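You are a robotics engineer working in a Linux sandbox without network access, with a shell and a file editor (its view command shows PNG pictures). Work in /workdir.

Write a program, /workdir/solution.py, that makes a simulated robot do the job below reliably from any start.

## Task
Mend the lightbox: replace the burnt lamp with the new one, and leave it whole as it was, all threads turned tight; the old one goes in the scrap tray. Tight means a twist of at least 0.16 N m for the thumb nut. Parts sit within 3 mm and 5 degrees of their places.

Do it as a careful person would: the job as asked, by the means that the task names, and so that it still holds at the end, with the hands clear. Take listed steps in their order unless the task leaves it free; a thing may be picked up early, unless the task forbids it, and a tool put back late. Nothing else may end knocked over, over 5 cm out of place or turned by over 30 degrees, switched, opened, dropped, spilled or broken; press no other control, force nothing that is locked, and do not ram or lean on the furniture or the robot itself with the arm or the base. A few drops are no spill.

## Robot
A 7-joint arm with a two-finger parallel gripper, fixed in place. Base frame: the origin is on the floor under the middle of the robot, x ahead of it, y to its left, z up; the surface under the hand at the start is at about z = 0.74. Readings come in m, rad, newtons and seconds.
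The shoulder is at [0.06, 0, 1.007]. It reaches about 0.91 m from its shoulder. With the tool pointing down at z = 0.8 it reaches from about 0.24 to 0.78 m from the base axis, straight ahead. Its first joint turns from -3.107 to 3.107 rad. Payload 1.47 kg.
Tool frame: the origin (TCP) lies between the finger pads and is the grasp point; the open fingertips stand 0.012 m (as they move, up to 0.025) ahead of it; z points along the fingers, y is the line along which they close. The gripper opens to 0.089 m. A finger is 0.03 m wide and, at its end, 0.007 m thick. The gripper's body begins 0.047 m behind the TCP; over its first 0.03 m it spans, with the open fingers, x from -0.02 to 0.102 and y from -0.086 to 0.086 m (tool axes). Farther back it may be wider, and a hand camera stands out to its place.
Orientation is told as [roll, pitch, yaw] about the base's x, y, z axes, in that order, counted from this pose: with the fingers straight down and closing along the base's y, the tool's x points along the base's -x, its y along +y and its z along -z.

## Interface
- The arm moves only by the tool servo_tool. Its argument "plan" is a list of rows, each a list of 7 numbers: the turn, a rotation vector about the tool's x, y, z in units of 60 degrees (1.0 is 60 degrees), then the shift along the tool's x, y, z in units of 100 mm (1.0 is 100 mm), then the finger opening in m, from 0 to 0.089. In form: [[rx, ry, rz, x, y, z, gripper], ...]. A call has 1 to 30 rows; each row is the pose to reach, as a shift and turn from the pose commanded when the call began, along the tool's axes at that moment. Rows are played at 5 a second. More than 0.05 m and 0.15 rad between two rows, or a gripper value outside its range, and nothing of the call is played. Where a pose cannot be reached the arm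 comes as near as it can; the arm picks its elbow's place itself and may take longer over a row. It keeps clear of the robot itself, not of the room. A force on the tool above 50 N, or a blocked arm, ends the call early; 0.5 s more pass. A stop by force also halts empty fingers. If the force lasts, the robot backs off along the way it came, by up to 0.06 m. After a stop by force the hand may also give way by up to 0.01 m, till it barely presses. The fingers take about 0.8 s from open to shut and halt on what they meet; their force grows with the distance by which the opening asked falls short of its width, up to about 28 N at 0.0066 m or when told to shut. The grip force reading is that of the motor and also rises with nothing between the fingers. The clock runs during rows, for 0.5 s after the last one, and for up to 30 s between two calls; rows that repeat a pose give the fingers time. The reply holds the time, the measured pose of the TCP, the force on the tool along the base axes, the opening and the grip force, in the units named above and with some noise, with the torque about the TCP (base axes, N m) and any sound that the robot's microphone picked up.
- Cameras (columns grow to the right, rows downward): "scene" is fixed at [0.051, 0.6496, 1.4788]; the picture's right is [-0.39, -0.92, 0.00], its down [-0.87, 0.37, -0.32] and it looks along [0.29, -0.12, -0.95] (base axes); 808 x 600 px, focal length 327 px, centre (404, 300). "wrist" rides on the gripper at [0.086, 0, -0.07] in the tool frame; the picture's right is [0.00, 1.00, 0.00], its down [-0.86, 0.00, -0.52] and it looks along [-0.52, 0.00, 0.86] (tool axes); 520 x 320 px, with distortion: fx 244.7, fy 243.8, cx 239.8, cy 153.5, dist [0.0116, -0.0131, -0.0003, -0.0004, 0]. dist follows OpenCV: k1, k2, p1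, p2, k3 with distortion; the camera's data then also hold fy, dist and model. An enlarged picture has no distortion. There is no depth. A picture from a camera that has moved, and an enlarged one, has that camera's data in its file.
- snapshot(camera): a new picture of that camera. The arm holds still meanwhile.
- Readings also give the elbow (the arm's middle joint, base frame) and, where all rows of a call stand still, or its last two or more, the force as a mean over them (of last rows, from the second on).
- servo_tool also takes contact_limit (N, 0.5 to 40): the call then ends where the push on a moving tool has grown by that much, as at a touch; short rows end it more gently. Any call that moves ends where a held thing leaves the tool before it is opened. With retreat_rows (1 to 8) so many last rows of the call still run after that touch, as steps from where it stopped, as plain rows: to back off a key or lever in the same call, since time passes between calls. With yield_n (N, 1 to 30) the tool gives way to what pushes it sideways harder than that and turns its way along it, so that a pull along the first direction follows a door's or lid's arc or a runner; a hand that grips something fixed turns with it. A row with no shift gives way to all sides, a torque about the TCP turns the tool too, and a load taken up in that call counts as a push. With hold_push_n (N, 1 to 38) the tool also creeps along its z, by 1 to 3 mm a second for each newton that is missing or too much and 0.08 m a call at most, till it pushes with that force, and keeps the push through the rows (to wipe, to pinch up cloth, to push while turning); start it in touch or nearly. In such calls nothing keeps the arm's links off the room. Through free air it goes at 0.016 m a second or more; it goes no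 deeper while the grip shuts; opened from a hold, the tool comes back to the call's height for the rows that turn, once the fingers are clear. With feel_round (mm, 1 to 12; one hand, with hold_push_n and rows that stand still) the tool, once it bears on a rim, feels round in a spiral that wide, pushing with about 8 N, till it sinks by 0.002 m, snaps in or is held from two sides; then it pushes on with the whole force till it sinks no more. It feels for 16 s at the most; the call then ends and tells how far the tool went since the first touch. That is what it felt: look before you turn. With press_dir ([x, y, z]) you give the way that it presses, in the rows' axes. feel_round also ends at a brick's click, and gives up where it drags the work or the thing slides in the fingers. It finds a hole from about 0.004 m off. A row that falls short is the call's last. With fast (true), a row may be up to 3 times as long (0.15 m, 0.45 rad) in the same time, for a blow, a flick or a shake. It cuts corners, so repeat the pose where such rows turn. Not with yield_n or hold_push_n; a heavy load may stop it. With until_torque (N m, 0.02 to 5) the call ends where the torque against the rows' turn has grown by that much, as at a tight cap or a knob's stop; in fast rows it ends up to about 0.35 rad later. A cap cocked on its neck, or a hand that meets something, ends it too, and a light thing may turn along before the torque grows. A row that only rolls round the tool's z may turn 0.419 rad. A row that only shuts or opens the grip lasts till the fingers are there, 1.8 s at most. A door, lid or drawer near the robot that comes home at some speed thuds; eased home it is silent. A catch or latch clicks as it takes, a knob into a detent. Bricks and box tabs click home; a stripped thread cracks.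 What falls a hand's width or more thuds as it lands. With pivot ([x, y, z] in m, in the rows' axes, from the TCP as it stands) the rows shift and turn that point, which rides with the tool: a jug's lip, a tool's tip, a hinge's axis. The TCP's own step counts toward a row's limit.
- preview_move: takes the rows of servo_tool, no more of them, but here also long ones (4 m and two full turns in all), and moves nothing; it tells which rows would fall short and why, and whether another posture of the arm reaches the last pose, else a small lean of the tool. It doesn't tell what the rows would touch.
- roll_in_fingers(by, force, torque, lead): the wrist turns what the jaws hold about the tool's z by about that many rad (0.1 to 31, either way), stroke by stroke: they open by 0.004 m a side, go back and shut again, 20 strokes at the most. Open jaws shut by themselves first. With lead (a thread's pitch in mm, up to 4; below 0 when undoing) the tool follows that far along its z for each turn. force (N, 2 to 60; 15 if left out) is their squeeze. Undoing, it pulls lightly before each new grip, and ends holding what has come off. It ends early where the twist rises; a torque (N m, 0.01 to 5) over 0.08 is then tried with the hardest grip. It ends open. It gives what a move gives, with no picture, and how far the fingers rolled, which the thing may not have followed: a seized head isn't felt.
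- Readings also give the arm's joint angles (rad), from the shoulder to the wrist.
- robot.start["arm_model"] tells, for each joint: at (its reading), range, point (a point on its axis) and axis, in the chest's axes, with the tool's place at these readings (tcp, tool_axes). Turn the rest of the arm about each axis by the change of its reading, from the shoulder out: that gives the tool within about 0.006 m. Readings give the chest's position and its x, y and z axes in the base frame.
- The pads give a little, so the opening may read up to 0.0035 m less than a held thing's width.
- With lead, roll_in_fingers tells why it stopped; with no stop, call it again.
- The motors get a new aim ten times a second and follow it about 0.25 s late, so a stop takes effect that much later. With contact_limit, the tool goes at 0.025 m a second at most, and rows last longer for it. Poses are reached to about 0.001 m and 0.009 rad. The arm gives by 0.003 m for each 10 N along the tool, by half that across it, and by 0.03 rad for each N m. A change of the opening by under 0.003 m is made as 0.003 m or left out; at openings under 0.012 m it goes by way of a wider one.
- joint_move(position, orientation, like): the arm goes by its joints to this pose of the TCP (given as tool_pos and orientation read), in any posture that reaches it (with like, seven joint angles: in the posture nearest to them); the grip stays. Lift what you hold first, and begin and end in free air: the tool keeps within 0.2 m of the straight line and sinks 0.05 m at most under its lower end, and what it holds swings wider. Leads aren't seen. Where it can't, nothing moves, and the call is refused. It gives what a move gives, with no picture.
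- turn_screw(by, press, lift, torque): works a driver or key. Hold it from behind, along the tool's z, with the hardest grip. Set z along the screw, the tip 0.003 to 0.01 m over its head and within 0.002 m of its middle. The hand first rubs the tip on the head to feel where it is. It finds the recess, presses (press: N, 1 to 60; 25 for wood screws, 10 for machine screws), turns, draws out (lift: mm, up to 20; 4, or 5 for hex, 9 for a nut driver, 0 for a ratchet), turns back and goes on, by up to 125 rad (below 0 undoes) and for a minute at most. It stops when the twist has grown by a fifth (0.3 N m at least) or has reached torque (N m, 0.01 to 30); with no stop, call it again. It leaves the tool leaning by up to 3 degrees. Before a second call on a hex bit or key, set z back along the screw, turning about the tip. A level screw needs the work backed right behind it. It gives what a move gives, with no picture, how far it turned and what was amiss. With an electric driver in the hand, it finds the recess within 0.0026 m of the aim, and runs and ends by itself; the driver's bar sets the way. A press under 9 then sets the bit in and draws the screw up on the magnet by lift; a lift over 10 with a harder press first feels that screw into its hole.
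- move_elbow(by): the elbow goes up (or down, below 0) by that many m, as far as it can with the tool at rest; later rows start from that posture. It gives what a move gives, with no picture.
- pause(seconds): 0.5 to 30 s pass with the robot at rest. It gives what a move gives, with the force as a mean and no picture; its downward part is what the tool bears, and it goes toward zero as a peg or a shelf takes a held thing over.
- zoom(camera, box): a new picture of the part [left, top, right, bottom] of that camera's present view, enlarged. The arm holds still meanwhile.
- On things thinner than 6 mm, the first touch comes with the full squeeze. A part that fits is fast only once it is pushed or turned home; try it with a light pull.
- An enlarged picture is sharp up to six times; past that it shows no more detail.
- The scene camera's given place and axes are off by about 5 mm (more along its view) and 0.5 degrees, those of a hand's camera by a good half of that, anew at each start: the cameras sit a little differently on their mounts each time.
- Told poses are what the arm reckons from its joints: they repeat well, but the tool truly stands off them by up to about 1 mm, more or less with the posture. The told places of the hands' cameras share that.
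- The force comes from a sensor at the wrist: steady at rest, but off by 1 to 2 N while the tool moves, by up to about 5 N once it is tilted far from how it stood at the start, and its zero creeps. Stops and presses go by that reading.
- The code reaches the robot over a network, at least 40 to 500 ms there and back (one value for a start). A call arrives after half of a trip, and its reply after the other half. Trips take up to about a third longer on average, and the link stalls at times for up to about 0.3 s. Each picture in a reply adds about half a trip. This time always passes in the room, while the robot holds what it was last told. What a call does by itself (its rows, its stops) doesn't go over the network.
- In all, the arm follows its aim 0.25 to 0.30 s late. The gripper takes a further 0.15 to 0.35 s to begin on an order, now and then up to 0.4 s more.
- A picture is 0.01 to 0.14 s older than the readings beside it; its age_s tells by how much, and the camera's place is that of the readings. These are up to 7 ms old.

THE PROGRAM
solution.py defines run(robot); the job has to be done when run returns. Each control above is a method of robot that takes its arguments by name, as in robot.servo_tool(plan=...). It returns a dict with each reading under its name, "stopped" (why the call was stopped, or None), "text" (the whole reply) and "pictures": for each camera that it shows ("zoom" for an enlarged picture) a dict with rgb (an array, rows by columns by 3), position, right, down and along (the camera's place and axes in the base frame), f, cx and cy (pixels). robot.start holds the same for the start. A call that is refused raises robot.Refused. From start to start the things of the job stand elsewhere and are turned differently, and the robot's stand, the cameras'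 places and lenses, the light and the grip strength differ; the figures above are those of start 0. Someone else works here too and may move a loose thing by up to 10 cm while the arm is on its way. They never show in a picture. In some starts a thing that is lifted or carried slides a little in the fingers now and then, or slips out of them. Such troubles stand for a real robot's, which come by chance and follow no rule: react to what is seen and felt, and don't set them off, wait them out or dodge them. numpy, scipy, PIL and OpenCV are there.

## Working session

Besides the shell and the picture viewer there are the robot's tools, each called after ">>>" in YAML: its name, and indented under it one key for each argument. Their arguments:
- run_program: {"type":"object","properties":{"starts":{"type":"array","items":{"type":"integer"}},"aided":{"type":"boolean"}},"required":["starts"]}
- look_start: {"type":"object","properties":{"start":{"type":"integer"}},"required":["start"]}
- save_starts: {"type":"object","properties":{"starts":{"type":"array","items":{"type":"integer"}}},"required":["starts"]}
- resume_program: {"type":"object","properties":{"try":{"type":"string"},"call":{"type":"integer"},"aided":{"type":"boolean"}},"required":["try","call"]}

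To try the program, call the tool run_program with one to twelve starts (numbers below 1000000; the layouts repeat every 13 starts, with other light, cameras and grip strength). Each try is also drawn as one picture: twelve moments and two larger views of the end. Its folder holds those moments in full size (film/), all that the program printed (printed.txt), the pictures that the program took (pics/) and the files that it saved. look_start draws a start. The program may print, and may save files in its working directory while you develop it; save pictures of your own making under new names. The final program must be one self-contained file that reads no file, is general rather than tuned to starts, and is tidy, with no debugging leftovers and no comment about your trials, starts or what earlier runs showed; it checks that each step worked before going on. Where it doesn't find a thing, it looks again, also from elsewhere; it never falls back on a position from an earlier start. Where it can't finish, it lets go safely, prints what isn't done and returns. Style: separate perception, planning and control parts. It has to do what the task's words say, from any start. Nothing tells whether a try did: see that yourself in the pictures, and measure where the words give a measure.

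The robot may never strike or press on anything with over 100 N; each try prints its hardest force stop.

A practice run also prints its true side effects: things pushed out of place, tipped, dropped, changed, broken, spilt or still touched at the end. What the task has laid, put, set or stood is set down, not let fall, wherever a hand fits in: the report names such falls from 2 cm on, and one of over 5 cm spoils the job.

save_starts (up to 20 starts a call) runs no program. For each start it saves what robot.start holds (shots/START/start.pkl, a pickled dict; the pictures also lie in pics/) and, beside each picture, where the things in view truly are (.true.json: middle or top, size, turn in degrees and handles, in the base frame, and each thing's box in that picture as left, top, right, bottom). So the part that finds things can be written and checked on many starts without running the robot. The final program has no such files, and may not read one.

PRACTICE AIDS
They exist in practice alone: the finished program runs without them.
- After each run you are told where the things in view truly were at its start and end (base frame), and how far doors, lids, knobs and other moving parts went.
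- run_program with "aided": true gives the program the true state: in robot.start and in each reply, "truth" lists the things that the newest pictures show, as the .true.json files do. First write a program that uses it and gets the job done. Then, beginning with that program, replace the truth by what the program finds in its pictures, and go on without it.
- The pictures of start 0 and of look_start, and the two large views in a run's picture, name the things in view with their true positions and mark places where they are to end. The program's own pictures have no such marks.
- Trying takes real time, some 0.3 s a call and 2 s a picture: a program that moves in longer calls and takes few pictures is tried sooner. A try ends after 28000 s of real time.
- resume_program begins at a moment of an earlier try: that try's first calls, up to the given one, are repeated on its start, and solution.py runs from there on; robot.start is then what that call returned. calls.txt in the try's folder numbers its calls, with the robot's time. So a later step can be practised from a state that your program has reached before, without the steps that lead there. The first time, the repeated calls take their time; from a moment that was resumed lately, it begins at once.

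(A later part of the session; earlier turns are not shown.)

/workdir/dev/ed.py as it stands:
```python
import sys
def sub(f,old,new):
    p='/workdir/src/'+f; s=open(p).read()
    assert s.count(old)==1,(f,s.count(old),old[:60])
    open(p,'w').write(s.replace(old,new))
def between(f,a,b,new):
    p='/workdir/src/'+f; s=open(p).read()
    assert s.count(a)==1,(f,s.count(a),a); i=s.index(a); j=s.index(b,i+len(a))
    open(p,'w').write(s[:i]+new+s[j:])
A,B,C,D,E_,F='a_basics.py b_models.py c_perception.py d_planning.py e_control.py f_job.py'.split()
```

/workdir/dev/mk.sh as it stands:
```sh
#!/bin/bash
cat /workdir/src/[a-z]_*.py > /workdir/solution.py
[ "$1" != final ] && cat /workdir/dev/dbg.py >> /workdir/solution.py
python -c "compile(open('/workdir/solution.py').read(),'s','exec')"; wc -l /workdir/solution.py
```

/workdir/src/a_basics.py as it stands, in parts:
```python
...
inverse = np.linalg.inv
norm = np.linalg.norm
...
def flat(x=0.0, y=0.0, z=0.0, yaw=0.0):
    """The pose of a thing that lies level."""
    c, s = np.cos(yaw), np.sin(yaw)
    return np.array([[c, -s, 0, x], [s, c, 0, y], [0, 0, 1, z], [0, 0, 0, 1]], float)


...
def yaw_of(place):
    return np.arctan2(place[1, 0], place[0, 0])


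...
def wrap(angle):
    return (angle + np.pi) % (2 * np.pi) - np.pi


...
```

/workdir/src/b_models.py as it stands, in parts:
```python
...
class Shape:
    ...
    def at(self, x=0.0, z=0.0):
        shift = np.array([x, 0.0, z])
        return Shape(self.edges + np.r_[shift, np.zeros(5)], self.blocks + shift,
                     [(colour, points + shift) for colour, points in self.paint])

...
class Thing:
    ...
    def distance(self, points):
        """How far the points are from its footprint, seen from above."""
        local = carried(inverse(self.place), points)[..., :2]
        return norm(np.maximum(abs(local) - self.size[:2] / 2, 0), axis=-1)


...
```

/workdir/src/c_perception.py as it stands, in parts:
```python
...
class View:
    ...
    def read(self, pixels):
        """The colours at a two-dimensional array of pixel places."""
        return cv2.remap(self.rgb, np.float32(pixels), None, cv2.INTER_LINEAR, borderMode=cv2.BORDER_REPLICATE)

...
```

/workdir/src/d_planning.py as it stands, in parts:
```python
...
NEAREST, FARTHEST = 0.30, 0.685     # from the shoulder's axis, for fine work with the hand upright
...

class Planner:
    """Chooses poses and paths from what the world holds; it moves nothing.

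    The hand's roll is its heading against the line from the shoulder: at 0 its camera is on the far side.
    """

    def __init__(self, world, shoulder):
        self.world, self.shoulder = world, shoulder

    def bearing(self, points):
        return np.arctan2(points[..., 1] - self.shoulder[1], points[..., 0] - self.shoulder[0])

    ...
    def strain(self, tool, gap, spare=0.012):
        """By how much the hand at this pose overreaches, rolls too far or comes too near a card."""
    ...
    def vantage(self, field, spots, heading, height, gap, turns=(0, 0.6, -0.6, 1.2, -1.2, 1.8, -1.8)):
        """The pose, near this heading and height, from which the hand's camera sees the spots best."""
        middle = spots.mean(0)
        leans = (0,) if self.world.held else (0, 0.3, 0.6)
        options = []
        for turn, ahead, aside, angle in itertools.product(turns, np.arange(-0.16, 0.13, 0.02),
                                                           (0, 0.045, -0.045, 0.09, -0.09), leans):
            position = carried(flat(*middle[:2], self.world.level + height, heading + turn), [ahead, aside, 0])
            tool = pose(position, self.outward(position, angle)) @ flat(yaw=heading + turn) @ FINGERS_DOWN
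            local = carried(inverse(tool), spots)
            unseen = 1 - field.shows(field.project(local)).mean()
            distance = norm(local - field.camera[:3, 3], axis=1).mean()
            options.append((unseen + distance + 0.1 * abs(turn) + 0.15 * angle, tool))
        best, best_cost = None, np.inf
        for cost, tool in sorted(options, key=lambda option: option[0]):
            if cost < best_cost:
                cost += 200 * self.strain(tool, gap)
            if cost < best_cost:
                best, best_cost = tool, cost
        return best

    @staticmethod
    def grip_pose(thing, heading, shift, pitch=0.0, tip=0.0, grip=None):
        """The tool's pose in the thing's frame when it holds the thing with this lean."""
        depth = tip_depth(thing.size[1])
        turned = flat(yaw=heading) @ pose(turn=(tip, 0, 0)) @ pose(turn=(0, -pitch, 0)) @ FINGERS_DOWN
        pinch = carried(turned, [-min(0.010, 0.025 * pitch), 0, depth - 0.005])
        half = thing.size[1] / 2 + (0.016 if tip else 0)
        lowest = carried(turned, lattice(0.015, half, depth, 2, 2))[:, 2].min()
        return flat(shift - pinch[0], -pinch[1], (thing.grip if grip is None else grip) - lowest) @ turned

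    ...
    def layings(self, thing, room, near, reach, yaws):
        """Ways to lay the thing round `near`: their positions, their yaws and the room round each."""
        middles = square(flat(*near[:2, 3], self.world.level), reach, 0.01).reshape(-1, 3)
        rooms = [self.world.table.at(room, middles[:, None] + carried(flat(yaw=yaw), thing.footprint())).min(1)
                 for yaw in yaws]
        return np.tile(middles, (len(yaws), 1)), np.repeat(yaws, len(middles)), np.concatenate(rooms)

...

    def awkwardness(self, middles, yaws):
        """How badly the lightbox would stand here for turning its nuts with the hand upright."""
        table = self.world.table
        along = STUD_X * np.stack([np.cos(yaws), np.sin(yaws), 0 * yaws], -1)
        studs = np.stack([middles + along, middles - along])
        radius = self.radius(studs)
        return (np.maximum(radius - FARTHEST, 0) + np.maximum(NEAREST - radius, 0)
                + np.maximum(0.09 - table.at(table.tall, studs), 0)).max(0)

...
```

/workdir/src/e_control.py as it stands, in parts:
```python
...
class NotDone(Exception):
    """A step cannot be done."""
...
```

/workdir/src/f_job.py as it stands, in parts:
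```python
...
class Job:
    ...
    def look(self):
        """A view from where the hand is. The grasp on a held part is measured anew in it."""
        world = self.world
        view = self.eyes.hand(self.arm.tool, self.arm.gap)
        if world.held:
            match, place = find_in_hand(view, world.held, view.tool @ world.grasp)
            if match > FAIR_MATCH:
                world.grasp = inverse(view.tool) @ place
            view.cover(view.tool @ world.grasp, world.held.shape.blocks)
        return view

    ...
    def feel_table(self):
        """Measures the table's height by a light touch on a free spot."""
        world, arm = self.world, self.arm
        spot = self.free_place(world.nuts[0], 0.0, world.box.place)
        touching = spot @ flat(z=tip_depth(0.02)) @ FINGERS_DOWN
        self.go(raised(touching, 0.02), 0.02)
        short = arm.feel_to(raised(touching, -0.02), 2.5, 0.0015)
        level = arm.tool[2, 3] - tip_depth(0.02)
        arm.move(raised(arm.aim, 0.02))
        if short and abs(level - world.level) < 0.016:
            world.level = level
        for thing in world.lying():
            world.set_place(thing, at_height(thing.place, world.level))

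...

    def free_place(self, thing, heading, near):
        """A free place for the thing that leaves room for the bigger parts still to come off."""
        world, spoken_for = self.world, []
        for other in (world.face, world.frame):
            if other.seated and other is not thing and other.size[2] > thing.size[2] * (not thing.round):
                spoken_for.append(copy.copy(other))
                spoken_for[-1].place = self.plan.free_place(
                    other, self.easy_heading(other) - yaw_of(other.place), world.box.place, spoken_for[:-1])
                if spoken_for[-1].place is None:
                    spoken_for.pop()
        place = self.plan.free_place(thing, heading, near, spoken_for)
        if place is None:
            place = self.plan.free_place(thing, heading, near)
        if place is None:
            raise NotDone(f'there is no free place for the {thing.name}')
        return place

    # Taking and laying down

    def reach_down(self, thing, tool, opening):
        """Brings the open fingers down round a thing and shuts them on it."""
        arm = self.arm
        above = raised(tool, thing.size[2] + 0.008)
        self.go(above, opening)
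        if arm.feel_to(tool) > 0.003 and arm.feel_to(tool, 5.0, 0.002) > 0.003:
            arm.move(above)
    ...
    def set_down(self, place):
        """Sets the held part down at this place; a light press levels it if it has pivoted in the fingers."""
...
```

```bash
cd /workdir && cat > /tmp/e.py <<'E'
exec(open('/workdir/dev/ed.py').read())
between(D,"    def free_place(","    def awkwardness(",'''    def free_place(self, thing, hold, spoken_for=()):
        """A free place near the lightbox for the thing, or None; `hold` is the tool's pose in its frame."""
        table, near = self.world.table, self.world.box.place
        room = np.min([self.room(thing)] + [other.distance(table.points) for other in spoken_for], 0)
        heading = yaw_of(hold)
        yaws = [self.bearing(near[:3, 3]) - heading] if thing.round else np.arange(0, 2 * np.pi, np.pi / 18)
        middles, yaws, rooms = self.layings(thing, room, near, 0.45, yaws)
        radius, roll = self.radius(middles), abs(wrap(yaws + heading - self.bearing(middles)))
        costs = (40 * np.maximum(0.04 - rooms, 0) + 300 * np.maximum(0.018 - rooms, 0)
                 + norm(middles[:, :2] - near[:2, 3], axis=1) + 0.05 * roll + 3 * np.maximum(roll - 1.7, 0)
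                 + 3 * np.maximum(radius - 0.58, 0) + 100 * np.maximum(radius - FARTHEST + 0.025, 0)
                 + 100 * np.maximum(NEAREST + 0.03 - radius, 0)
                 + 10 * np.maximum(0.16 - table.at(table.tall, middles), 0))
        places = ((costs[k], flat(*middles[k], yaws[k])) for k in costs.argsort()[:3000] if rooms[k] > 0.005)
        return cheapest(places, lambda place: 200 * self.strain(place @ hold, thing.size[1]))[1]

''')
sub(D,'''class Planner:''','''def cheapest(options, surcharge):
    """The best (cost, option) once surcharges are added; the options come cheapest first."""
    best = np.inf, None
    for cost, option in options:
        if cost >= best[0]:
            break
        best = min(best, (cost + surcharge(option), option), key=cost_of)
    return best


def cost_of(option):
    return option[0]


class Planner:''')
between(D,'''        best, best_cost = None, np.inf
        for cost, tool in sorted(''','''    @staticmethod
    def grip_pose''','''        return cheapest(sorted(options, key=cost_of), lambda tool: 200 * self.strain(tool, gap))[1]

''')
between(F,"    def free_place(","    # Taking and laying down",'''    def free_place(self, thing, hold):
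        """A free place for the thing that, if possible, leaves room for the long parts still to come off."""
        world, spoken_for = self.world, []
        for other in (world.face, world.frame):
            if other.seated:
                other = copy.copy(other)
                other.place = self.plan.free_place(other, self.plan.grip_pose(other, 0, other.shift), spoken_for)
                if other.place is not None:
                    spoken_for.append(other)
        for others in (spoken_for, []):
            place = self.plan.free_place(thing, hold, others)
            if place is not None:
                return place
        raise NotDone(f'there is no free place for the {thing.name}')

''')
sub(F,"self.free_place(world.nuts[0], 0.0, world.box.place)","self.free_place(world.nuts[0], self.plan.grip_pose(world.nuts[0], 0, 0))")
sub(F,'''        world = self.world
        heading = yaw_of(inverse(world.grasp))
        self.set_down(self.free_place(world.held, heading, world.box.place))
''','''        self.set_down(self.free_place(self.world.held, inverse(self.world.grasp)))
''')
E
python /tmp/e.py; dev/mk.sh; python dev/mock.py 4 5 12
```

```text
1670 /workdir/solution.py
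== layout 4
The lightbox is mended.
calls 319 sim 686.6 real 15
   min spare 0.016 max roll 2.24 slid
== layout 5
The lightbox is mended.
calls 319 sim 684.4 real 16
   min spare 0.014 max roll 2.29 slid
== layout 12
The lightbox is mended.
calls 291 sim 634.5 real 13
   min spare 0.026 max roll 2.23 
```

>>> run_program:
  starts: [0,1,2,3,4,5,6,7,8,9,10,11]
  aided: true

```text
start 0: the program ran to its end; ended at 941 s after 378 calls; force stops 0; side effects: none; picture: runs/018_start0/film.png
truly, at the start (base frame, m): lightbox housing middle [0.442, 0.549, 0.768], turned -14.0 degrees; new lamp middle [0.673, 0.468, 0.75], turned -91.0 degrees; sign face middle [0.442, 0.549, 0.765], turned -14.0 degrees; face frame middle [0.442, 0.549, 0.779], turned -14.0 degrees; thumb nut middle [0.339, 0.575, 0.791], turned -14.0 degrees; thumb nut middle [0.545, 0.524, 0.791], turned -14.0 degrees; scrap tray top [0.225, 0.518, 0.744], turned 0.0 degrees; scrap tray middle [0.225, 0.518, 0.752], turned 0.0 degrees; brown mailer right inner wall middle [0.044, 0.462, 0.741], turned to 0.0 degrees (shut 90.0, open 0.0); brown mailer right wall top middle [0.01, 0.462, 0.741], turned to 0.0 degrees (shut 90.0, open 0.0); brown mailer right outer wall middle [-0.025, 0.463, 0.741], turned to 0.0 degrees (shut 90.0, open 0.0); leaflet middle [0.39, 0.801, 0.873], turned 11.0 degrees; brown mailer right front ear middle [-0.033, 0.371, 0.741], turned to -0.0 degrees (shut 90.0, open 0.0); brown mailer right back ear middle [-0.032, 0.554, 0.741], turned to 0.0 degrees (shut 90.0, open 0.0)
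truly, at the end (base frame, m): lightbox housing middle [0.502, 0.472, 0.768], turned -15.0 degrees; sign face middle [0.503, 0.473, 0.765], turned -15.0 degrees; face frame middle [0.502, 0.473, 0.779], turned -15.0 degrees; thumb nut middle [0.4, 0.5, 0.791], turned 31.0 degrees; thumb nut middle [0.573, 0.412, 0.747], turned 31.0 degrees; burnt lamp middle [0.223, 0.518, 0.754], turned 91.0 degrees; scrap tray top [0.225, 0.518, 0.744], turned 0.0 degrees; scrap tray middle [0.225, 0.518, 0.752], turned 0.0 degrees
truly, parts that move: brown mailer right inner wall turns from 90 (shut) to 0 (open) degrees: 0 at the start, 0 to 0 on the way, 0 at the end; brown mailer right wall top turns from 90 (shut) to 0 (open) degrees: 0 at the start, 0 to 0 on the way, 0 at the end; brown mailer right outer wall turns from 90 (shut) to 0 (open) degrees: 0 at the start, 0 to 0 on the way, 0 at the end; brown mailer right front ear turns from 90 (shut) to 0 (open) degrees: -0 at the start, -0 to -0 on the way, -0 at the end; brown mailer right back ear turns from 90 (shut) to 0 (open) degrees: 0 at the start, 0 to 0 on the way, 0 at the end; brown mailer right lid wing turns from 90 (shut) to 0 (open) degrees: 0 at the start, 0 to 0 on the way, 0 at the end; brown mailer back wall turns from 90 (shut) to 0 (open) degrees: -0 at the start, -0 to -0 on the way, -0 at the end; brown mailer lid turns from 90 (shut) to 0 (open) degrees: -0 at the start, -0 to -0 on the way, -0 at the end
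Mishap: the thumb nut does not go on
Mishap: the fingers met something beside the thumb nut
Not done (the fingers met something beside the thumb nut): tighten the second nut; put the lightbox back
calls 378 sim 941.0 real 1898

start 1: the program ran to its end; ended at 985 s after 382 calls; force stops 0; side effects: none; picture: runs/018_start1/film.png
truly, at the start (base frame, m): lightbox housing middle [0.631, 0.099, 0.768], turned -20.0 degrees; new lamp middle [0.845, 0.035, 0.75], turned -155.0 degrees; sign face middle [0.631, 0.099, 0.765], turned -20.0 degrees; face frame middle [0.631, 0.099, 0.779], turned -20.0 degrees; thumb nut middle [0.532, 0.136, 0.791], turned -20.0 degrees; thumb nut middle [0.731, 0.063, 0.791], turned -20.0 degrees; scrap tray top [0.455, 0.278, 0.744], turned -45.0 degrees
truly, at the end (base frame, m): lightbox housing middle [0.628, 0.101, 0.768], turned -21.0 degrees; sign face middle [0.628, 0.1, 0.765], turned -21.0 degrees; face frame middle [0.628, 0.101, 0.779], turned -21.0 degrees; thumb nut middle [0.528, 0.138, 0.791], turned 2.0 degrees; thumb nut middle [0.727, 0.064, 0.791], turned 6.0 degrees; burnt lamp middle [0.452, 0.281, 0.754], turned 45.0 degrees; scrap tray top [0.455, 0.278, 0.744], turned -45.0 degrees; scrap tray middle [0.455, 0.278, 0.752], turned -45.0 degrees
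truly, parts that move: brown mailer right inner wall turns from 90 (shut) to 0 (open) degrees: 0 at the start, 0 to 0 on the way, 0 at the end; brown mailer right back ear turns from 90 (shut) to 0 (open) degrees: 0 at the start, 0 to 0 on the way, 0 at the end; brown mailer right wall top turns from 90 (shut) to 0 (open) degrees: 0 at the start, 0 to 0 on the way, 0 at the end; brown mailer right lid wing turns from 90 (shut) to 0 (open) degrees: 0 at the start, 0 to 0 on the way, 0 at the end; brown mailer right outer wall turns from 90 (shut) to 0 (open) degrees: 0 at the start, 0 to 0 on the way, 0 at the end; brown mailer right front ear turns from 90 (shut) to 0 (open) degrees: -0 at the start, -0 to -0 on the way, -0 at the end; brown mailer back wall turns from 90 (shut) to 0 (open) degrees: -0 at the start, -0 to -0 on the way, -0 at the end; brown mailer lid turns from 90 (shut) to 0 (open) degrees: -0 at the start, -0 to -0 on the way, -0 at the end
Mishap: the new lamp does not go on
The lightbox is mended.
calls 382 sim 985.3 real 1956

start 2: the program ran to its end; ended at 996 s after 344 calls; force stops 0; side effects: none; picture: runs/018_start2/film.png
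truly, at the start (base frame, m): lightbox housing middle [0.712, 0.123, 0.768], turned -5.0 degrees; new lamp middle [0.64, -0.059, 0.75], turned 149.0 degrees; sign face middle [0.712, 0.123, 0.765], turned -5.0 degrees; face frame middle [0.712, 0.123, 0.779], turned -5.0 degrees; thumb nut middle [0.606, 0.132, 0.791], turned -5.0 degrees; thumb nut middle [0.817, 0.114, 0.791], turned -5.0 degrees; scrap tray top [0.49, 0.243, 0.744], turned -45.0 degrees; scrap tray middle [0.49, 0.243, 0.752], turned -45.0 degrees
truly, at the end (base frame, m): lightbox housing middle [0.713, 0.123, 0.768], turned -5.0 degrees; sign face middle [0.712, 0.122, 0.765], turned -5.0 degrees; face frame middle [0.712, 0.123, 0.779], turned -5.0 degrees; thumb nut middle [0.607, 0.133, 0.791], turned 27.0 degrees; thumb nut middle [0.818, 0.113, 0.791], turned -28.0 degrees; burnt lamp middle [0.489, 0.244, 0.754], turned 45.0 degrees; scrap tray top [0.49, 0.243, 0.744], turned -45.0 degrees; scrap tray middle [0.49, 0.243, 0.752], turned -45.0 degrees; brown mailer right inner wall middle [0.323, 0.331, 0.741], turned to 0.0 degrees (shut 90.0, open 0.0); brown mailer right wall top middle [0.299, 0.355, 0.741], turned to 0.0 degrees (shut 90.0, open 0.0); brown mailer right outer wall middle [0.274, 0.38, 0.741], turned to 0.0 degrees (shut 90.0, open 0.0); brown mailer right front ear middle [0.204, 0.321, 0.741], turned to -0.0 degrees (shut 90.0, open 0.0)
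truly, parts that move: brown mailer right inner wall turns from 90 (shut) to 0 (open) degrees: 0 at the start, 0 to 0 on the way, 0 at the end; brown mailer right wall top turns from 90 (shut) to 0 (open) degrees: 0 at the start, 0 to 0 on the way, 0 at the end; brown mailer right back ear turns from 90 (shut) to 0 (open) degrees: 0 at the start, 0 to 0 on the way, 0 at the end; brown mailer right lid wing turns from 90 (shut) to 0 (open) degrees: 0 at the start, 0 to 0 on the way, 0 at the end; brown mailer right outer wall turns from 90 (shut) to 0 (open) degrees: 0 at the start, 0 to 0 on the way, 0 at the end; brown mailer right front ear turns from 90 (shut) to 0 (open) degrees: -0 at the start, -0 to -0 on the way, -0 at the end; brown mailer back wall turns from 90 (shut) to 0 (open) degrees: -0 at the start, -0 to -0 on the way, -0 at the end; brown mailer lid turns from 90 (shut) to 0 (open) degrees: -0 at the start, -0 to -0 on the way, -0 at the end
The lightbox is mended.
calls 344 sim 995.6 real 2119

start 3: the program ran to its end; ended at 976 s after 367 calls; force stops 0; side effects: none; picture: runs/018_start3/film.png
truly, at the start (base frame, m): lightbox housing middle [0.643, 0.233, 0.768], turned -81.0 degrees; new lamp middle [0.722, 0.03, 0.75], turned -154.0 degrees; sign face middle [0.643, 0.233, 0.765], turned -81.0 degrees; face frame middle [0.643, 0.233, 0.779], turned -81.0 degrees; thumb nut middle [0.626, 0.337, 0.791], turned -81.0 degrees; thumb nut middle [0.66, 0.128, 0.791], turned -81.0 degrees; scrap tray top [0.384, 0.349, 0.744], turned -45.0 degrees; scrap tray middle [0.384, 0.349, 0.752], turned -45.0 degrees
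truly, at the end (base frame, m): lightbox housing middle [0.641, 0.228, 0.768], turned -80.0 degrees; sign face middle [0.642, 0.228, 0.765], turned -80.0 degrees; face frame middle [0.641, 0.228, 0.779], turned -80.0 degrees; thumb nut middle [0.623, 0.332, 0.791], turned -81.0 degrees; thumb nut middle [0.66, 0.162, 0.786], turned -39.0 degrees; burnt lamp middle [0.386, 0.35, 0.754], turned -136.0 degrees; scrap tray top [0.384, 0.349, 0.744], turned -45.0 degrees; scrap tray middle [0.384, 0.349, 0.752], turned -45.0 degrees
truly, parts that move: brown mailer right inner wall turns from 90 (shut) to 0 (open) degrees: 0 at the start, 0 to 0 on the way, 0 at the end; brown mailer right back ear turns from 90 (shut) to 0 (open) degrees: 0 at the start, 0 to 0 on the way, 0 at the end; brown mailer right wall top turns from 90 (shut) to 0 (open) degrees: 0 at the start, 0 to 0 on the way, 0 at the end; brown mailer right lid wing turns from 90 (shut) to 0 (open) degrees: 0 at the start, 0 to 0 on the way, 0 at the end; brown mailer right outer wall turns from 90 (shut) to 0 (open) degrees: 0 at the start, 0 to 0 on the way, 0 at the end; brown mailer back wall turns from 90 (shut) to 0 (open) degrees: -0 at the start, -0 to -0 on the way, -0 at the end; brown mailer lid turns from 90 (shut) to 0 (open) degrees: -0 at the start, -0 to -0 on the way, -0 at the end; brown mailer right front ear turns from 90 (shut) to 0 (open) degrees: -0 at the start, -0 to -0 on the way, -0 at the end
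Mishap: the nut does not get tight
Mishap: the fingers did not get the thumb nut
Not done (the fingers did not get the thumb nut): tighten the second nut; put the lightbox back
calls 367 sim 976.3 real 2028

start 4: the program ran to its end; ended at 979 s after 367 calls; force stops 0; side effects: none; picture: runs/018_start4/film.png
truly, at the start (base frame, m): lightbox housing middle [0.709, 0.06, 0.768], turned 0.0 degrees; new lamp middle [0.886, -0.097, 0.75], turned 68.0 degrees; sign face middle [0.709, 0.06, 0.765], turned 0.0 degrees; face frame middle [0.709, 0.06, 0.779], turned 0.0 degrees; thumb nut middle [0.603, 0.06, 0.791], turned 0.0 degrees; thumb nut middle [0.815, 0.06, 0.791], turned 0.0 degrees; scrap tray top [0.525, 0.207, 0.744], turned -45.0 degrees
truly, at the end (base frame, m): lightbox housing middle [0.655, 0.028, 0.768], turned -37.0 degrees; sign face middle [0.654, 0.028, 0.765], turned -37.0 degrees; face frame middle [0.654, 0.027, 0.779], turned -37.0 degrees; thumb nut middle [0.612, 0.07, 0.786], turned 162.0 degrees; thumb nut middle [0.74, -0.036, 0.791], turned -25.0 degrees; burnt lamp middle [0.525, 0.211, 0.754], turned 45.0 degrees; scrap tray top [0.525, 0.207, 0.744], turned -45.0 degrees; scrap tray middle [0.525, 0.207, 0.752], turned -45.0 degrees; brown mailer right inner wall middle [0.358, 0.296, 0.741], turned to 0.0 degrees (shut 90.0, open 0.0); brown mailer right wall top middle [0.334, 0.32, 0.741], turned to 0.0 degrees (shut 90.0, open 0.0); brown mailer right outer wall middle [0.309, 0.345, 0.741], turned to 0.0 degrees (shut 90.0, open 0.0); brown mailer right front ear middle [0.239, 0.285, 0.741], turned to -0.0 degrees (shut 90.0, open 0.0); leaflet middle [0.868, 0.271, 0.873], turned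 -41.0 degrees; brown mailer right back ear middle [0.369, 0.415, 0.741], turned to 0.0 degrees (shut 90.0, open 0.0)
truly, parts that move: brown mailer right inner wall turns from 90 (shut) to 0 (open) degrees: 0 at the start, 0 to 0 on the way, 0 at the end; brown mailer right wall top turns from 90 (shut) to 0 (open) degrees: 0 at the start, 0 to 0 on the way, 0 at the end; brown mailer right back ear turns from 90 (shut) to 0 (open) degrees: 0 at the start, 0 to 0 on the way, 0 at the end; brown mailer right lid wing turns from 90 (shut) to 0 (open) degrees: 0 at the start, 0 to 0 on the way, 0 at the end; brown mailer right outer wall turns from 90 (shut) to 0 (open) degrees: 0 at the start, 0 to 0 on the way, 0 at the end; brown mailer right front ear turns from 90 (shut) to 0 (open) degrees: -0 at the start, -0 to -0 on the way, -0 at the end; brown mailer back wall turns from 90 (shut) to 0 (open) degrees: -0 at the start, -0 to -0 on the way, -0 at the end; brown mailer lid turns from 90 (shut) to 0 (open) degrees: -0 at the start, -0 to -0 on the way, -0 at the end
Mishap: the nut does not get tight
Mishap: the fingers did not get the thumb nut
Not done (the fingers did not get the thumb nut): tighten the second nut; put the lightbox back
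calls 367 sim 979.4 real 2004

start 5: the program ran to its end; ended at 924 s after 372 calls; force stops 0; side effects: none; picture: runs/018_start5/film.png
truly, at the start (base frame, m): lightbox housing middle [0.698, 0.063, 0.768], turned 19.0 degrees; new lamp middle [0.838, -0.027, 0.75], turned -120.0 degrees; sign face middle [0.698, 0.063, 0.765], turned 19.0 degrees; face frame middle [0.698, 0.063, 0.779], turned 19.0 degrees; thumb nut middle [0.598, 0.029, 0.791], turned 19.0 degrees; thumb nut middle [0.799, 0.097, 0.791], turned 19.0 degrees; scrap tray top [0.561, 0.243, 0.744], turned -45.0 degrees; brown mailer right outer wall middle [0.345, 0.38, 0.741], turned to 0.0 degrees (shut 90.0, open 0.0); brown mailer right wall top middle [0.369, 0.355, 0.741], turned to 0.0 degrees (shut 90.0, open 0.0); brown mailer right inner wall middle [0.394, 0.331, 0.741], turned to 0.0 degrees (shut 90.0, open 0.0); brown mailer right front ear middle [0.274, 0.321, 0.741], turned to -0.0 degrees (shut 90.0, open 0.0); brown mailer right back ear middle [0.404, 0.45, 0.741], turned to 0.0 degrees (shut 90.0, open 0.0); brown mailer middle [0.249, 0.476, 0.741], turned -45.0 degrees; brown mailer front wall middle [0.184, 0.41, 0.741], turned to 0.0 degrees (shut 90.0, open 0.0); brown mailer back wall middle [0.315, 0.541, 0.741], turned to -0.0 degrees (shut 90.0, open 0.0); brown mailer right lid wing middle [0.462, 0.525, 0.741], turned to 0.0 degrees (shut 90.0, open 0.0)
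truly, at the end (base frame, m): lightbox housing middle [0.667, 0.082, 0.768], turned 59.0 degrees; sign face middle [0.667, 0.082, 0.765], turned 59.0 degrees; face frame middle [0.667, 0.082, 0.779], turned 59.0 degrees; thumb nut middle [0.629, 0.174, 0.747], turned 104.0 degrees; burnt lamp middle [0.559, 0.244, 0.754], turned 45.0 degrees; scrap tray top [0.561, 0.243, 0.744], turned -45.0 degrees; scrap tray middle [0.561, 0.243, 0.752], turned -45.0 degrees; brown mailer right inner wall middle [0.394, 0.331, 0.741], turned to 0.0 degrees (shut 90.0, open 0.0); brown mailer right wall top middle [0.369, 0.355, 0.741], turned to 0.0 degrees (shut 90.0, open 0.0); brown mailer right front ear middle [0.274, 0.321, 0.741], turned to -0.0 degrees (shut 90.0, open 0.0); brown mailer right outer wall middle [0.345, 0.38, 0.741], turned to 0.0 degrees (shut 90.0, open 0.0); brown mailer right back ear middle [0.404, 0.45, 0.741], turned to 0.0 degrees (shut 90.0, open 0.0)
truly, parts that move: brown mailer right outer wall turns from 90 (shut) to 0 (open) degrees: 0 at the start, 0 to 0 on the way, 0 at the end; brown mailer right wall top turns from 90 (shut) to 0 (open) degrees: 0 at the start, 0 to 0 on the way, 0 at the end; brown mailer right inner wall turns from 90 (shut) to 0 (open) degrees: 0 at the start, 0 to 0 on the way, 0 at the end; brown mailer right front ear turns from 90 (shut) to 0 (open) degrees: -0 at the start, -0 to -0 on the way, -0 at the end; brown mailer right back ear turns from 90 (shut) to 0 (open) degrees: 0 at the start, 0 to 0 on the way, 0 at the end; brown mailer front wall turns from 90 (shut) to 0 (open) degrees: 0 at the start, 0 to 0 on the way, 0 at the end; brown mailer back wall turns from 90 (shut) to 0 (open) degrees: -0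 at the start, -0 to -0 on the way, -0 at the end; brown mailer right lid wing turns from 90 (shut) to 0 (open) degrees: 0 at the start, 0 to 0 on the way, 0 at the end
Mishap: the thumb nut does not go on
Mishap: the nut does not get tight
Mishap: the fingers lost the nut
Mishap: the fingers did not get the thumb nut
Not done (the fingers did not get the thumb nut): tighten the first nut; tighten the second nut; put the lightbox back
calls 372 sim 924.0 real 1817

start 6: the program ran to its end; ended at 968 s after 339 calls; force stops 0; side effects: none; picture: runs/018_start6/film.png
truly, at the start (base frame, m): lightbox housing middle [0.553, 0.182, 0.768], turned -34.0 degrees; new lamp middle [0.75, 0.223, 0.75], turned -81.0 degrees; sign face middle [0.553, 0.182, 0.765], turned -34.0 degrees; face frame middle [0.553, 0.182, 0.779], turned -34.0 degrees; thumb nut middle [0.465, 0.241, 0.791], turned -34.0 degrees; thumb nut middle [0.641, 0.122, 0.791], turned -34.0 degrees; scrap tray top [0.455, 0.419, 0.744], turned -45.0 degrees; scrap tray middle [0.455, 0.419, 0.752], turned -45.0 degrees
truly, at the end (base frame, m): lightbox housing middle [0.549, 0.182, 0.768], turned -42.0 degrees; sign face middle [0.549, 0.182, 0.765], turned -42.0 degrees; face frame middle [0.55, 0.182, 0.779], turned -42.0 degrees; thumb nut middle [0.47, 0.253, 0.791], turned -57.0 degrees; thumb nut middle [0.628, 0.111, 0.791], turned -36.0 degrees; burnt lamp middle [0.454, 0.421, 0.754], turned 45.0 degrees; scrap tray top [0.455, 0.419, 0.744], turned -45.0 degrees; scrap tray middle [0.455, 0.419, 0.752], turned -45.0 degrees
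truly, parts that move: brown mailer right inner wall turns from 90 (shut) to 0 (open) degrees: 0 at the start, 0 to 0 on the way, 0 at the end; brown mailer right wall top turns from 90 (shut) to 0 (open) degrees: 0 at the start, 0 to 0 on the way, 0 at the end; brown mailer right outer wall turns from 90 (shut) to 0 (open) degrees: 0 at the start, 0 to 0 on the way, 0 at the end; brown mailer right back ear turns from 90 (shut) to 0 (open) degrees: 0 at the start, 0 to 0 on the way, 0 at the end; brown mailer right front ear turns from 90 (shut) to 0 (open) degrees: -0 at the start, -0 to -0 on the way, -0 at the end; brown mailer right lid wing turns from 90 (shut) to 0 (open) degrees: 0 at the start, 0 to 0 on the way, 0 at the end; brown mailer back wall turns from 90 (shut) to 0 (open) degrees: -0 at the start, -0 to -0 on the way, -0 at the end; brown mailer front wall turns from 90 (shut) to 0 (open) degrees: 0 at the start, 0 to 0 on the way, 0 at the end
The lightbox is mended.
calls 339 sim 968.2 real 1912

start 7: the program ran to its end; ended at 668 s after 247 calls; force stops 0; side effects: none; picture: runs/018_start7/film.png
truly, at the start (base frame, m): lightbox housing middle [0.728, -0.108, 0.768], turned -63.0 degrees; new lamp middle [0.909, -0.006, 0.75], turned 22.0 degrees; sign face middle [0.728, -0.108, 0.765], turned -63.0 degrees; face frame middle [0.728, -0.108, 0.779], turned -63.0 degrees; thumb nut middle [0.68, -0.013, 0.791], turned -63.0 degrees; thumb nut middle [0.777, -0.202, 0.791], turned -63.0 degrees; scrap tray top [0.557, 0.096, 0.744], turned 123.0 degrees; scrap tray middle [0.557, 0.096, 0.752], turned 123.0 degrees; brown mailer right inner wall middle [0.394, 0.261, 0.741], turned to 0.0 degrees (shut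 90.0, open 0.0); brown mailer right wall top middle [0.369, 0.285, 0.741], turned to 0.0 degrees (shut 90.0, open 0.0); brown mailer right front ear middle [0.274, 0.25, 0.741], turned to -0.0 degrees (shut 90.0, open 0.0); brown mailer right outer wall middle [0.345, 0.309, 0.741], turned to 0.0 degrees (shut 90.0, open 0.0)
truly, at the end (base frame, m): lightbox housing middle [0.677, -0.085, 0.768], turned -60.0 degrees; new lamp middle [0.909, -0.006, 0.75], turned 22.0 degrees; sign face middle [0.66, 0.27, 0.749], turned 110.0 degrees; face frame middle [0.719, -0.02, 0.745], turned -60.0 degrees; thumb nut middle [0.559, -0.058, 0.747], turned -37.0 degrees; thumb nut middle [0.6, -0.11, 0.747], turned -21.0 degrees; burnt lamp middle [0.687, -0.081, 0.759], turned -60.0 degrees; scrap tray top [0.557, 0.096, 0.744], turned 123.0 degrees; scrap tray middle [0.557, 0.096, 0.752], turned 123.0 degrees; brown mailer right inner wall middle [0.394, 0.261, 0.741], turned to 0.0 degrees (shut 90.0, open 0.0)
truly, parts that move: brown mailer right inner wall turns from 90 (shut) to 0 (open) degrees: 0 at the start, 0 to 0 on the way, 0 at the end; brown mailer right wall top turns from 90 (shut) to 0 (open) degrees: 0 at the start, 0 to 0 on the way, 0 at the end; brown mailer right front ear turns from 90 (shut) to 0 (open) degrees: -0 at the start, -0 to -0 on the way, -0 at the end; brown mailer right outer wall turns from 90 (shut) to 0 (open) degrees: 0 at the start, 0 to 0 on the way, 0 at the end; brown mailer right back ear turns from 90 (shut) to 0 (open) degrees: 0 at the start, 0 to 0 on the way, 0 at the end; brown mailer right lid wing turns from 90 (shut) to 0 (open) degrees: 0 at the start, 0 to 0 on the way, 0 at the end; brown mailer lid turns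 from 90 (shut) to 0 (open) degrees: -0 at the start, -0 to -0 on the way, -0 at the end; brown mailer tuck flap turns from 90 (shut) to 0 (open) degrees: -0 at the start, -0 to -0 on the way, -0 at the end
Mishap: it slipped out of the fingers
Mishap: the fingers did not get the burnt lamp
Not done (the fingers did not get the burnt lamp): lay the burnt lamp in the tray; put in the new lamp; put on the face; put on the frame; tighten the first nut; tighten the second nut; put the lightbox back
calls 247 sim 667.4 real 1211

start 8: the program ran to its end; ended at 1161 s after 403 calls; force stops 0; side effects: none; picture: runs/018_start8/film.png
truly, at the start (base frame, m): lightbox housing middle [0.318, 0.603, 0.768], turned 17.0 degrees; new lamp middle [0.378, 0.408, 0.75], turned -14.0 degrees; sign face middle [0.318, 0.603, 0.765], turned 17.0 degrees; face frame middle [0.318, 0.603, 0.779], turned 17.0 degrees; thumb nut middle [0.217, 0.571, 0.791], turned 17.0 degrees; thumb nut middle [0.419, 0.635, 0.791], turned 17.0 degrees; scrap tray top [0.068, 0.531, 0.744], turned 169.0 degrees; scrap tray middle [0.068, 0.531, 0.752], turned 169.0 degrees
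truly, at the end (base frame, m): lightbox housing middle [0.318, 0.603, 0.768], turned 18.0 degrees; sign face middle [0.317, 0.603, 0.765], turned 18.0 degrees; face frame middle [0.319, 0.603, 0.779], turned 18.0 degrees; thumb nut middle [0.217, 0.571, 0.791], turned 52.0 degrees; thumb nut middle [0.419, 0.635, 0.791], turned -160.0 degrees; burnt lamp middle [0.067, 0.529, 0.754], turned 80.0 degrees; scrap tray top [0.068, 0.531, 0.744], turned 169.0 degrees; scrap tray middle [0.068, 0.531, 0.752], turned 169.0 degrees
truly, parts that move: brown mailer right inner wall turns from 90 (shut) to 0 (open) degrees: 0 at the start, 0 to 0 on the way, 0 at the end; brown mailer right wall top turns from 90 (shut) to 0 (open) degrees: 0 at the start, 0 to 0 on the way, 0 at the end; brown mailer right back ear turns from 90 (shut) to 0 (open) degrees: 0 at the start, 0 to 0 on the way, 0 at the end; brown mailer right outer wall turns from 90 (shut) to 0 (open) degrees: 0 at the start, 0 to 0 on the way, 0 at the end; brown mailer right lid wing turns from 90 (shut) to 0 (open) degrees: 0 at the start, 0 to 0 on the way, 0 at the end; brown mailer right front ear turns from 90 (shut) to 0 (open) degrees: -0 at the start, -0 to -0 on the way, -0 at the end; brown mailer back wall turns from 90 (shut) to 0 (open) degrees: -0 at the start, -0 to -0 on the way, -0 at the end; brown mailer lid turns from 90 (shut) to 0 (open) degrees: -0 at the start, -0 to -0 on the way, -0 at the end
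Mishap: the sign face does not go on
The lightbox is mended.
calls 403 sim 1161.2 real 2278

start 9: the program ran to its end; ended at 913 s after 333 calls; force stops 0; side effects: none; picture: runs/018_start9/film.png
truly, at the start (base frame, m): lightbox housing middle [0.749, 0.144, 0.768], turned -46.0 degrees; new lamp middle [0.895, -0.066, 0.75], turned 28.0 degrees; sign face middle [0.749, 0.144, 0.765], turned -46.0 degrees; face frame middle [0.749, 0.144, 0.779], turned -46.0 degrees; thumb nut middle [0.676, 0.221, 0.791], turned -46.0 degrees; thumb nut middle [0.823, 0.067, 0.791], turned -46.0 degrees; scrap tray top [0.561, 0.243, 0.744], turned -45.0 degrees; brown mailer right front ear middle [0.274, 0.321, 0.741], turned to -0.0 degrees (shut 90.0, open 0.0); brown mailer right outer wall middle [0.345, 0.38, 0.741], turned to 0.0 degrees (shut 90.0, open 0.0); brown mailer right wall top middle [0.369, 0.355, 0.741], turned to 0.0 degrees (shut 90.0, open 0.0); brown mailer right inner wall middle [0.394, 0.331, 0.741], turned to 0.0 degrees (shut 90.0, open 0.0); brown mailer front wall middle [0.184, 0.41, 0.741], turned to 0.0 degrees (shut 90.0, open 0.0); brown mailer middle [0.249, 0.476, 0.741], turned -45.0 degrees; brown mailer right back ear middle [0.404, 0.45, 0.741], turned to 0.0 degrees (shut 90.0, open 0.0); brown mailer back wall middle [0.315, 0.541, 0.741], turned to -0.0 degrees (shut 90.0, open 0.0); brown mailer right lid wing middle [0.462, 0.525, 0.741], turned to 0.0 degrees (shut 90.0, open 0.0)
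truly, at the end (base frame, m): lightbox housing middle [0.75, 0.143, 0.768], turned -47.0 degrees; sign face middle [0.75, 0.144, 0.765], turned -47.0 degrees; face frame middle [0.75, 0.144, 0.779], turned -46.0 degrees; thumb nut middle [0.677, 0.22, 0.791], turned -58.0 degrees; thumb nut middle [0.823, 0.066, 0.791], turned -45.0 degrees; burnt lamp middle [0.56, 0.245, 0.754], turned 45.0 degrees; scrap tray top [0.561, 0.243, 0.744], turned -45.0 degrees; scrap tray middle [0.561, 0.243, 0.752], turned -45.0 degrees; brown mailer right inner wall middle [0.394, 0.331, 0.741], turned to 0.0 degrees (shut 90.0, open 0.0); brown mailer right wall top middle [0.369, 0.355, 0.741], turned to 0.0 degrees (shut 90.0, open 0.0); brown mailer right front ear middle [0.274, 0.321, 0.741], turned to -0.0 degrees (shut 90.0, open 0.0)
truly, parts that move: brown mailer right front ear turns from 90 (shut) to 0 (open) degrees: -0 at the start, -0 to -0 on the way, -0 at the end; brown mailer right outer wall turns from 90 (shut) to 0 (open) degrees: 0 at the start, 0 to 0 on the way, 0 at the end; brown mailer right wall top turns from 90 (shut) to 0 (open) degrees: 0 at the start, 0 to 0 on the way, 0 at the end; brown mailer right inner wall turns from 90 (shut) to 0 (open) degrees: 0 at the start, 0 to 0 on the way, 0 at the end; brown mailer front wall turns from 90 (shut) to 0 (open) degrees: 0 at the start, 0 to 0 on the way, 0 at the end; brown mailer right back ear turns from 90 (shut) to 0 (open) degrees: 0 at the start, 0 to 0 on the way, 0 at the end; brown mailer back wall turns from 90 (shut) to 0 (open) degrees: -0 at the start, -0 to -0 on the way, -0 at the end; brown mailer right lid wing turns from 90 (shut) to 0 (open) degrees: 0 at the start, 0 to 0 on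 the way, 0 at the end
The lightbox is mended.
calls 333 sim 913.0 real 1797

start 10: the program ran to its end; ended at 761 s after 269 calls; force stops 0; side effects: none; picture: runs/018_start10/film.png
truly, at the start (base frame, m): lightbox housing middle [0.644, -0.085, 0.768], turned -29.0 degrees; new lamp middle [0.718, 0.078, 0.75], turned 79.0 degrees; sign face middle [0.644, -0.085, 0.765], turned -29.0 degrees; face frame middle [0.644, -0.085, 0.779], turned -29.0 degrees; thumb nut middle [0.551, -0.034, 0.791], turned -29.0 degrees; thumb nut middle [0.736, -0.136, 0.791], turned -29.0 degrees; scrap tray top [0.607, 0.207, 0.744], turned 127.0 degrees; scrap tray middle [0.607, 0.207, 0.752], turned 127.0 degrees; brown mailer right inner wall middle [0.323, 0.331, 0.741], turned to 0.0 degrees (shut 90.0, open 0.0)
truly, at the end (base frame, m): lightbox housing middle [0.633, -0.138, 0.768], turned -38.0 degrees; sign face middle [0.633, -0.139, 0.765], turned -38.0 degrees; face frame middle [0.633, -0.139, 0.779], turned -38.0 degrees; thumb nut middle [0.649, -0.218, 0.747], turned -2.0 degrees; thumb nut middle [0.673, 0.056, 0.747], turned 8.0 degrees; burnt lamp middle [0.606, 0.211, 0.754], turned 37.0 degrees; scrap tray top [0.607, 0.208, 0.744], turned 127.0 degrees
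truly, parts that move: brown mailer right inner wall turns from 90 (shut) to 0 (open) degrees: 0 at the start, 0 to 0 on the way, 0 at the end; brown mailer right wall top turns from 90 (shut) to 0 (open) degrees: 0 at the start, 0 to 0 on the way, 0 at the end; brown mailer right back ear turns from 90 (shut) to 0 (open) degrees: 0 at the start, 0 to 0 on the way, 0 at the end; brown mailer right outer wall turns from 90 (shut) to 0 (open) degrees: 0 at the start, 0 to 0 on the way, 0 at the end; brown mailer right lid wing turns from 90 (shut) to 0 (open) degrees: 0 at the start, 0 to 0 on the way, 0 at the end; brown mailer tuck flap turns from 90 (shut) to 0 (open) degrees: -0 at the start, -0 to -0 on the way, -0 at the end; brown mailer lid turns from 90 (shut) to 0 (open) degrees: -0 at the start, -0 to -0 on the way, -0 at the end; brown mailer right front ear turns from 90 (shut) to 0 (open) degrees: -0 at the start, -0 to -0 on the way, -0 at the end
Mishap: the face frame found no level footing
Mishap: the fingers met something beside the thumb nut
Not done (the fingers met something beside the thumb nut): tighten the first nut; tighten the second nut; put the lightbox back
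calls 269 sim 761.2 real 1513

start 11: the program ran to its end; ended at 1233 s after 459 calls; force stops 0; side effects: none; picture: runs/018_start11/film.png
truly, at the start (base frame, m): lightbox housing middle [0.637, 0.187, 0.768], turned -65.0 degrees; new lamp middle [0.527, 0.045, 0.75], turned 33.0 degrees; sign face middle [0.637, 0.187, 0.765], turned -65.0 degrees; face frame middle [0.637, 0.187, 0.779], turned -65.0 degrees; thumb nut middle [0.592, 0.282, 0.791], turned -65.0 degrees; thumb nut middle [0.682, 0.091, 0.791], turned -65.0 degrees; scrap tray top [0.384, 0.349, 0.744], turned -45.0 degrees; scrap tray middle [0.384, 0.349, 0.752], turned -45.0 degrees; brown mailer right inner wall middle [0.217, 0.437, 0.741], turned to 0.0 degrees (shut 90.0, open 0.0); brown mailer right wall top middle [0.193, 0.462, 0.741], turned to 0.0 degrees (shut 90.0, open 0.0); brown mailer right outer wall middle [0.168, 0.486, 0.741], turned to 0.0 degrees (shut 90.0, open 0.0); brown mailer right back ear middle [0.227, 0.556, 0.741], turned to 0.0 degrees (shut 90.0, open 0.0); brown mailer right lid wing middle [0.285, 0.631, 0.741], turned to 0.0 degrees (shut 90.0, open 0.0); brown mailer middle [0.072, 0.582, 0.741], turned -45.0 degrees
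truly, at the end (base frame, m): lightbox housing middle [0.64, 0.183, 0.768], turned -65.0 degrees; sign face middle [0.64, 0.184, 0.765], turned -65.0 degrees; face frame middle [0.639, 0.182, 0.779], turned -65.0 degrees; thumb nut middle [0.595, 0.279, 0.791], turned -49.0 degrees; thumb nut middle [0.684, 0.087, 0.791], turned -52.0 degrees; burnt lamp middle [0.382, 0.349, 0.754], turned 45.0 degrees; scrap tray top [0.384, 0.349, 0.744], turned -45.0 degrees; scrap tray middle [0.384, 0.349, 0.752], turned -45.0 degrees; leaflet middle [0.753, 0.41, 0.873], turned -54.0 degrees
truly, parts that move: brown mailer right inner wall turns from 90 (shut) to 0 (open) degrees: 0 at the start, 0 to 0 on the way, 0 at the end; brown mailer right wall top turns from 90 (shut) to 0 (open) degrees: 0 at the start, 0 to 0 on the way, 0 at the end; brown mailer right outer wall turns from 90 (shut) to 0 (open) degrees: 0 at the start, 0 to 0 on the way, 0 at the end; brown mailer right back ear turns from 90 (shut) to 0 (open) degrees: 0 at the start, 0 to 0 on the way, 0 at the end; brown mailer right lid wing turns from 90 (shut) to 0 (open) degrees: 0 at the start, 0 to 0 on the way, 0 at the end; brown mailer right front ear turns from 90 (shut) to 0 (open) degrees: -0 at the start, -0 to -0 on the way, -0 at the end; brown mailer tuck flap turns from 90 (shut) to 0 (open) degrees: -0 at the start, -0 to -0 on the way, -0 at the end; brown mailer lid turns from 90 (shut) to 0 (open) degrees: -0 at the start, -0 to -0 on the way, -0 at the end
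Mishap: the thumb nut does not go on
The lightbox is mended.
calls 459 sim 1233.0 real 2524
```

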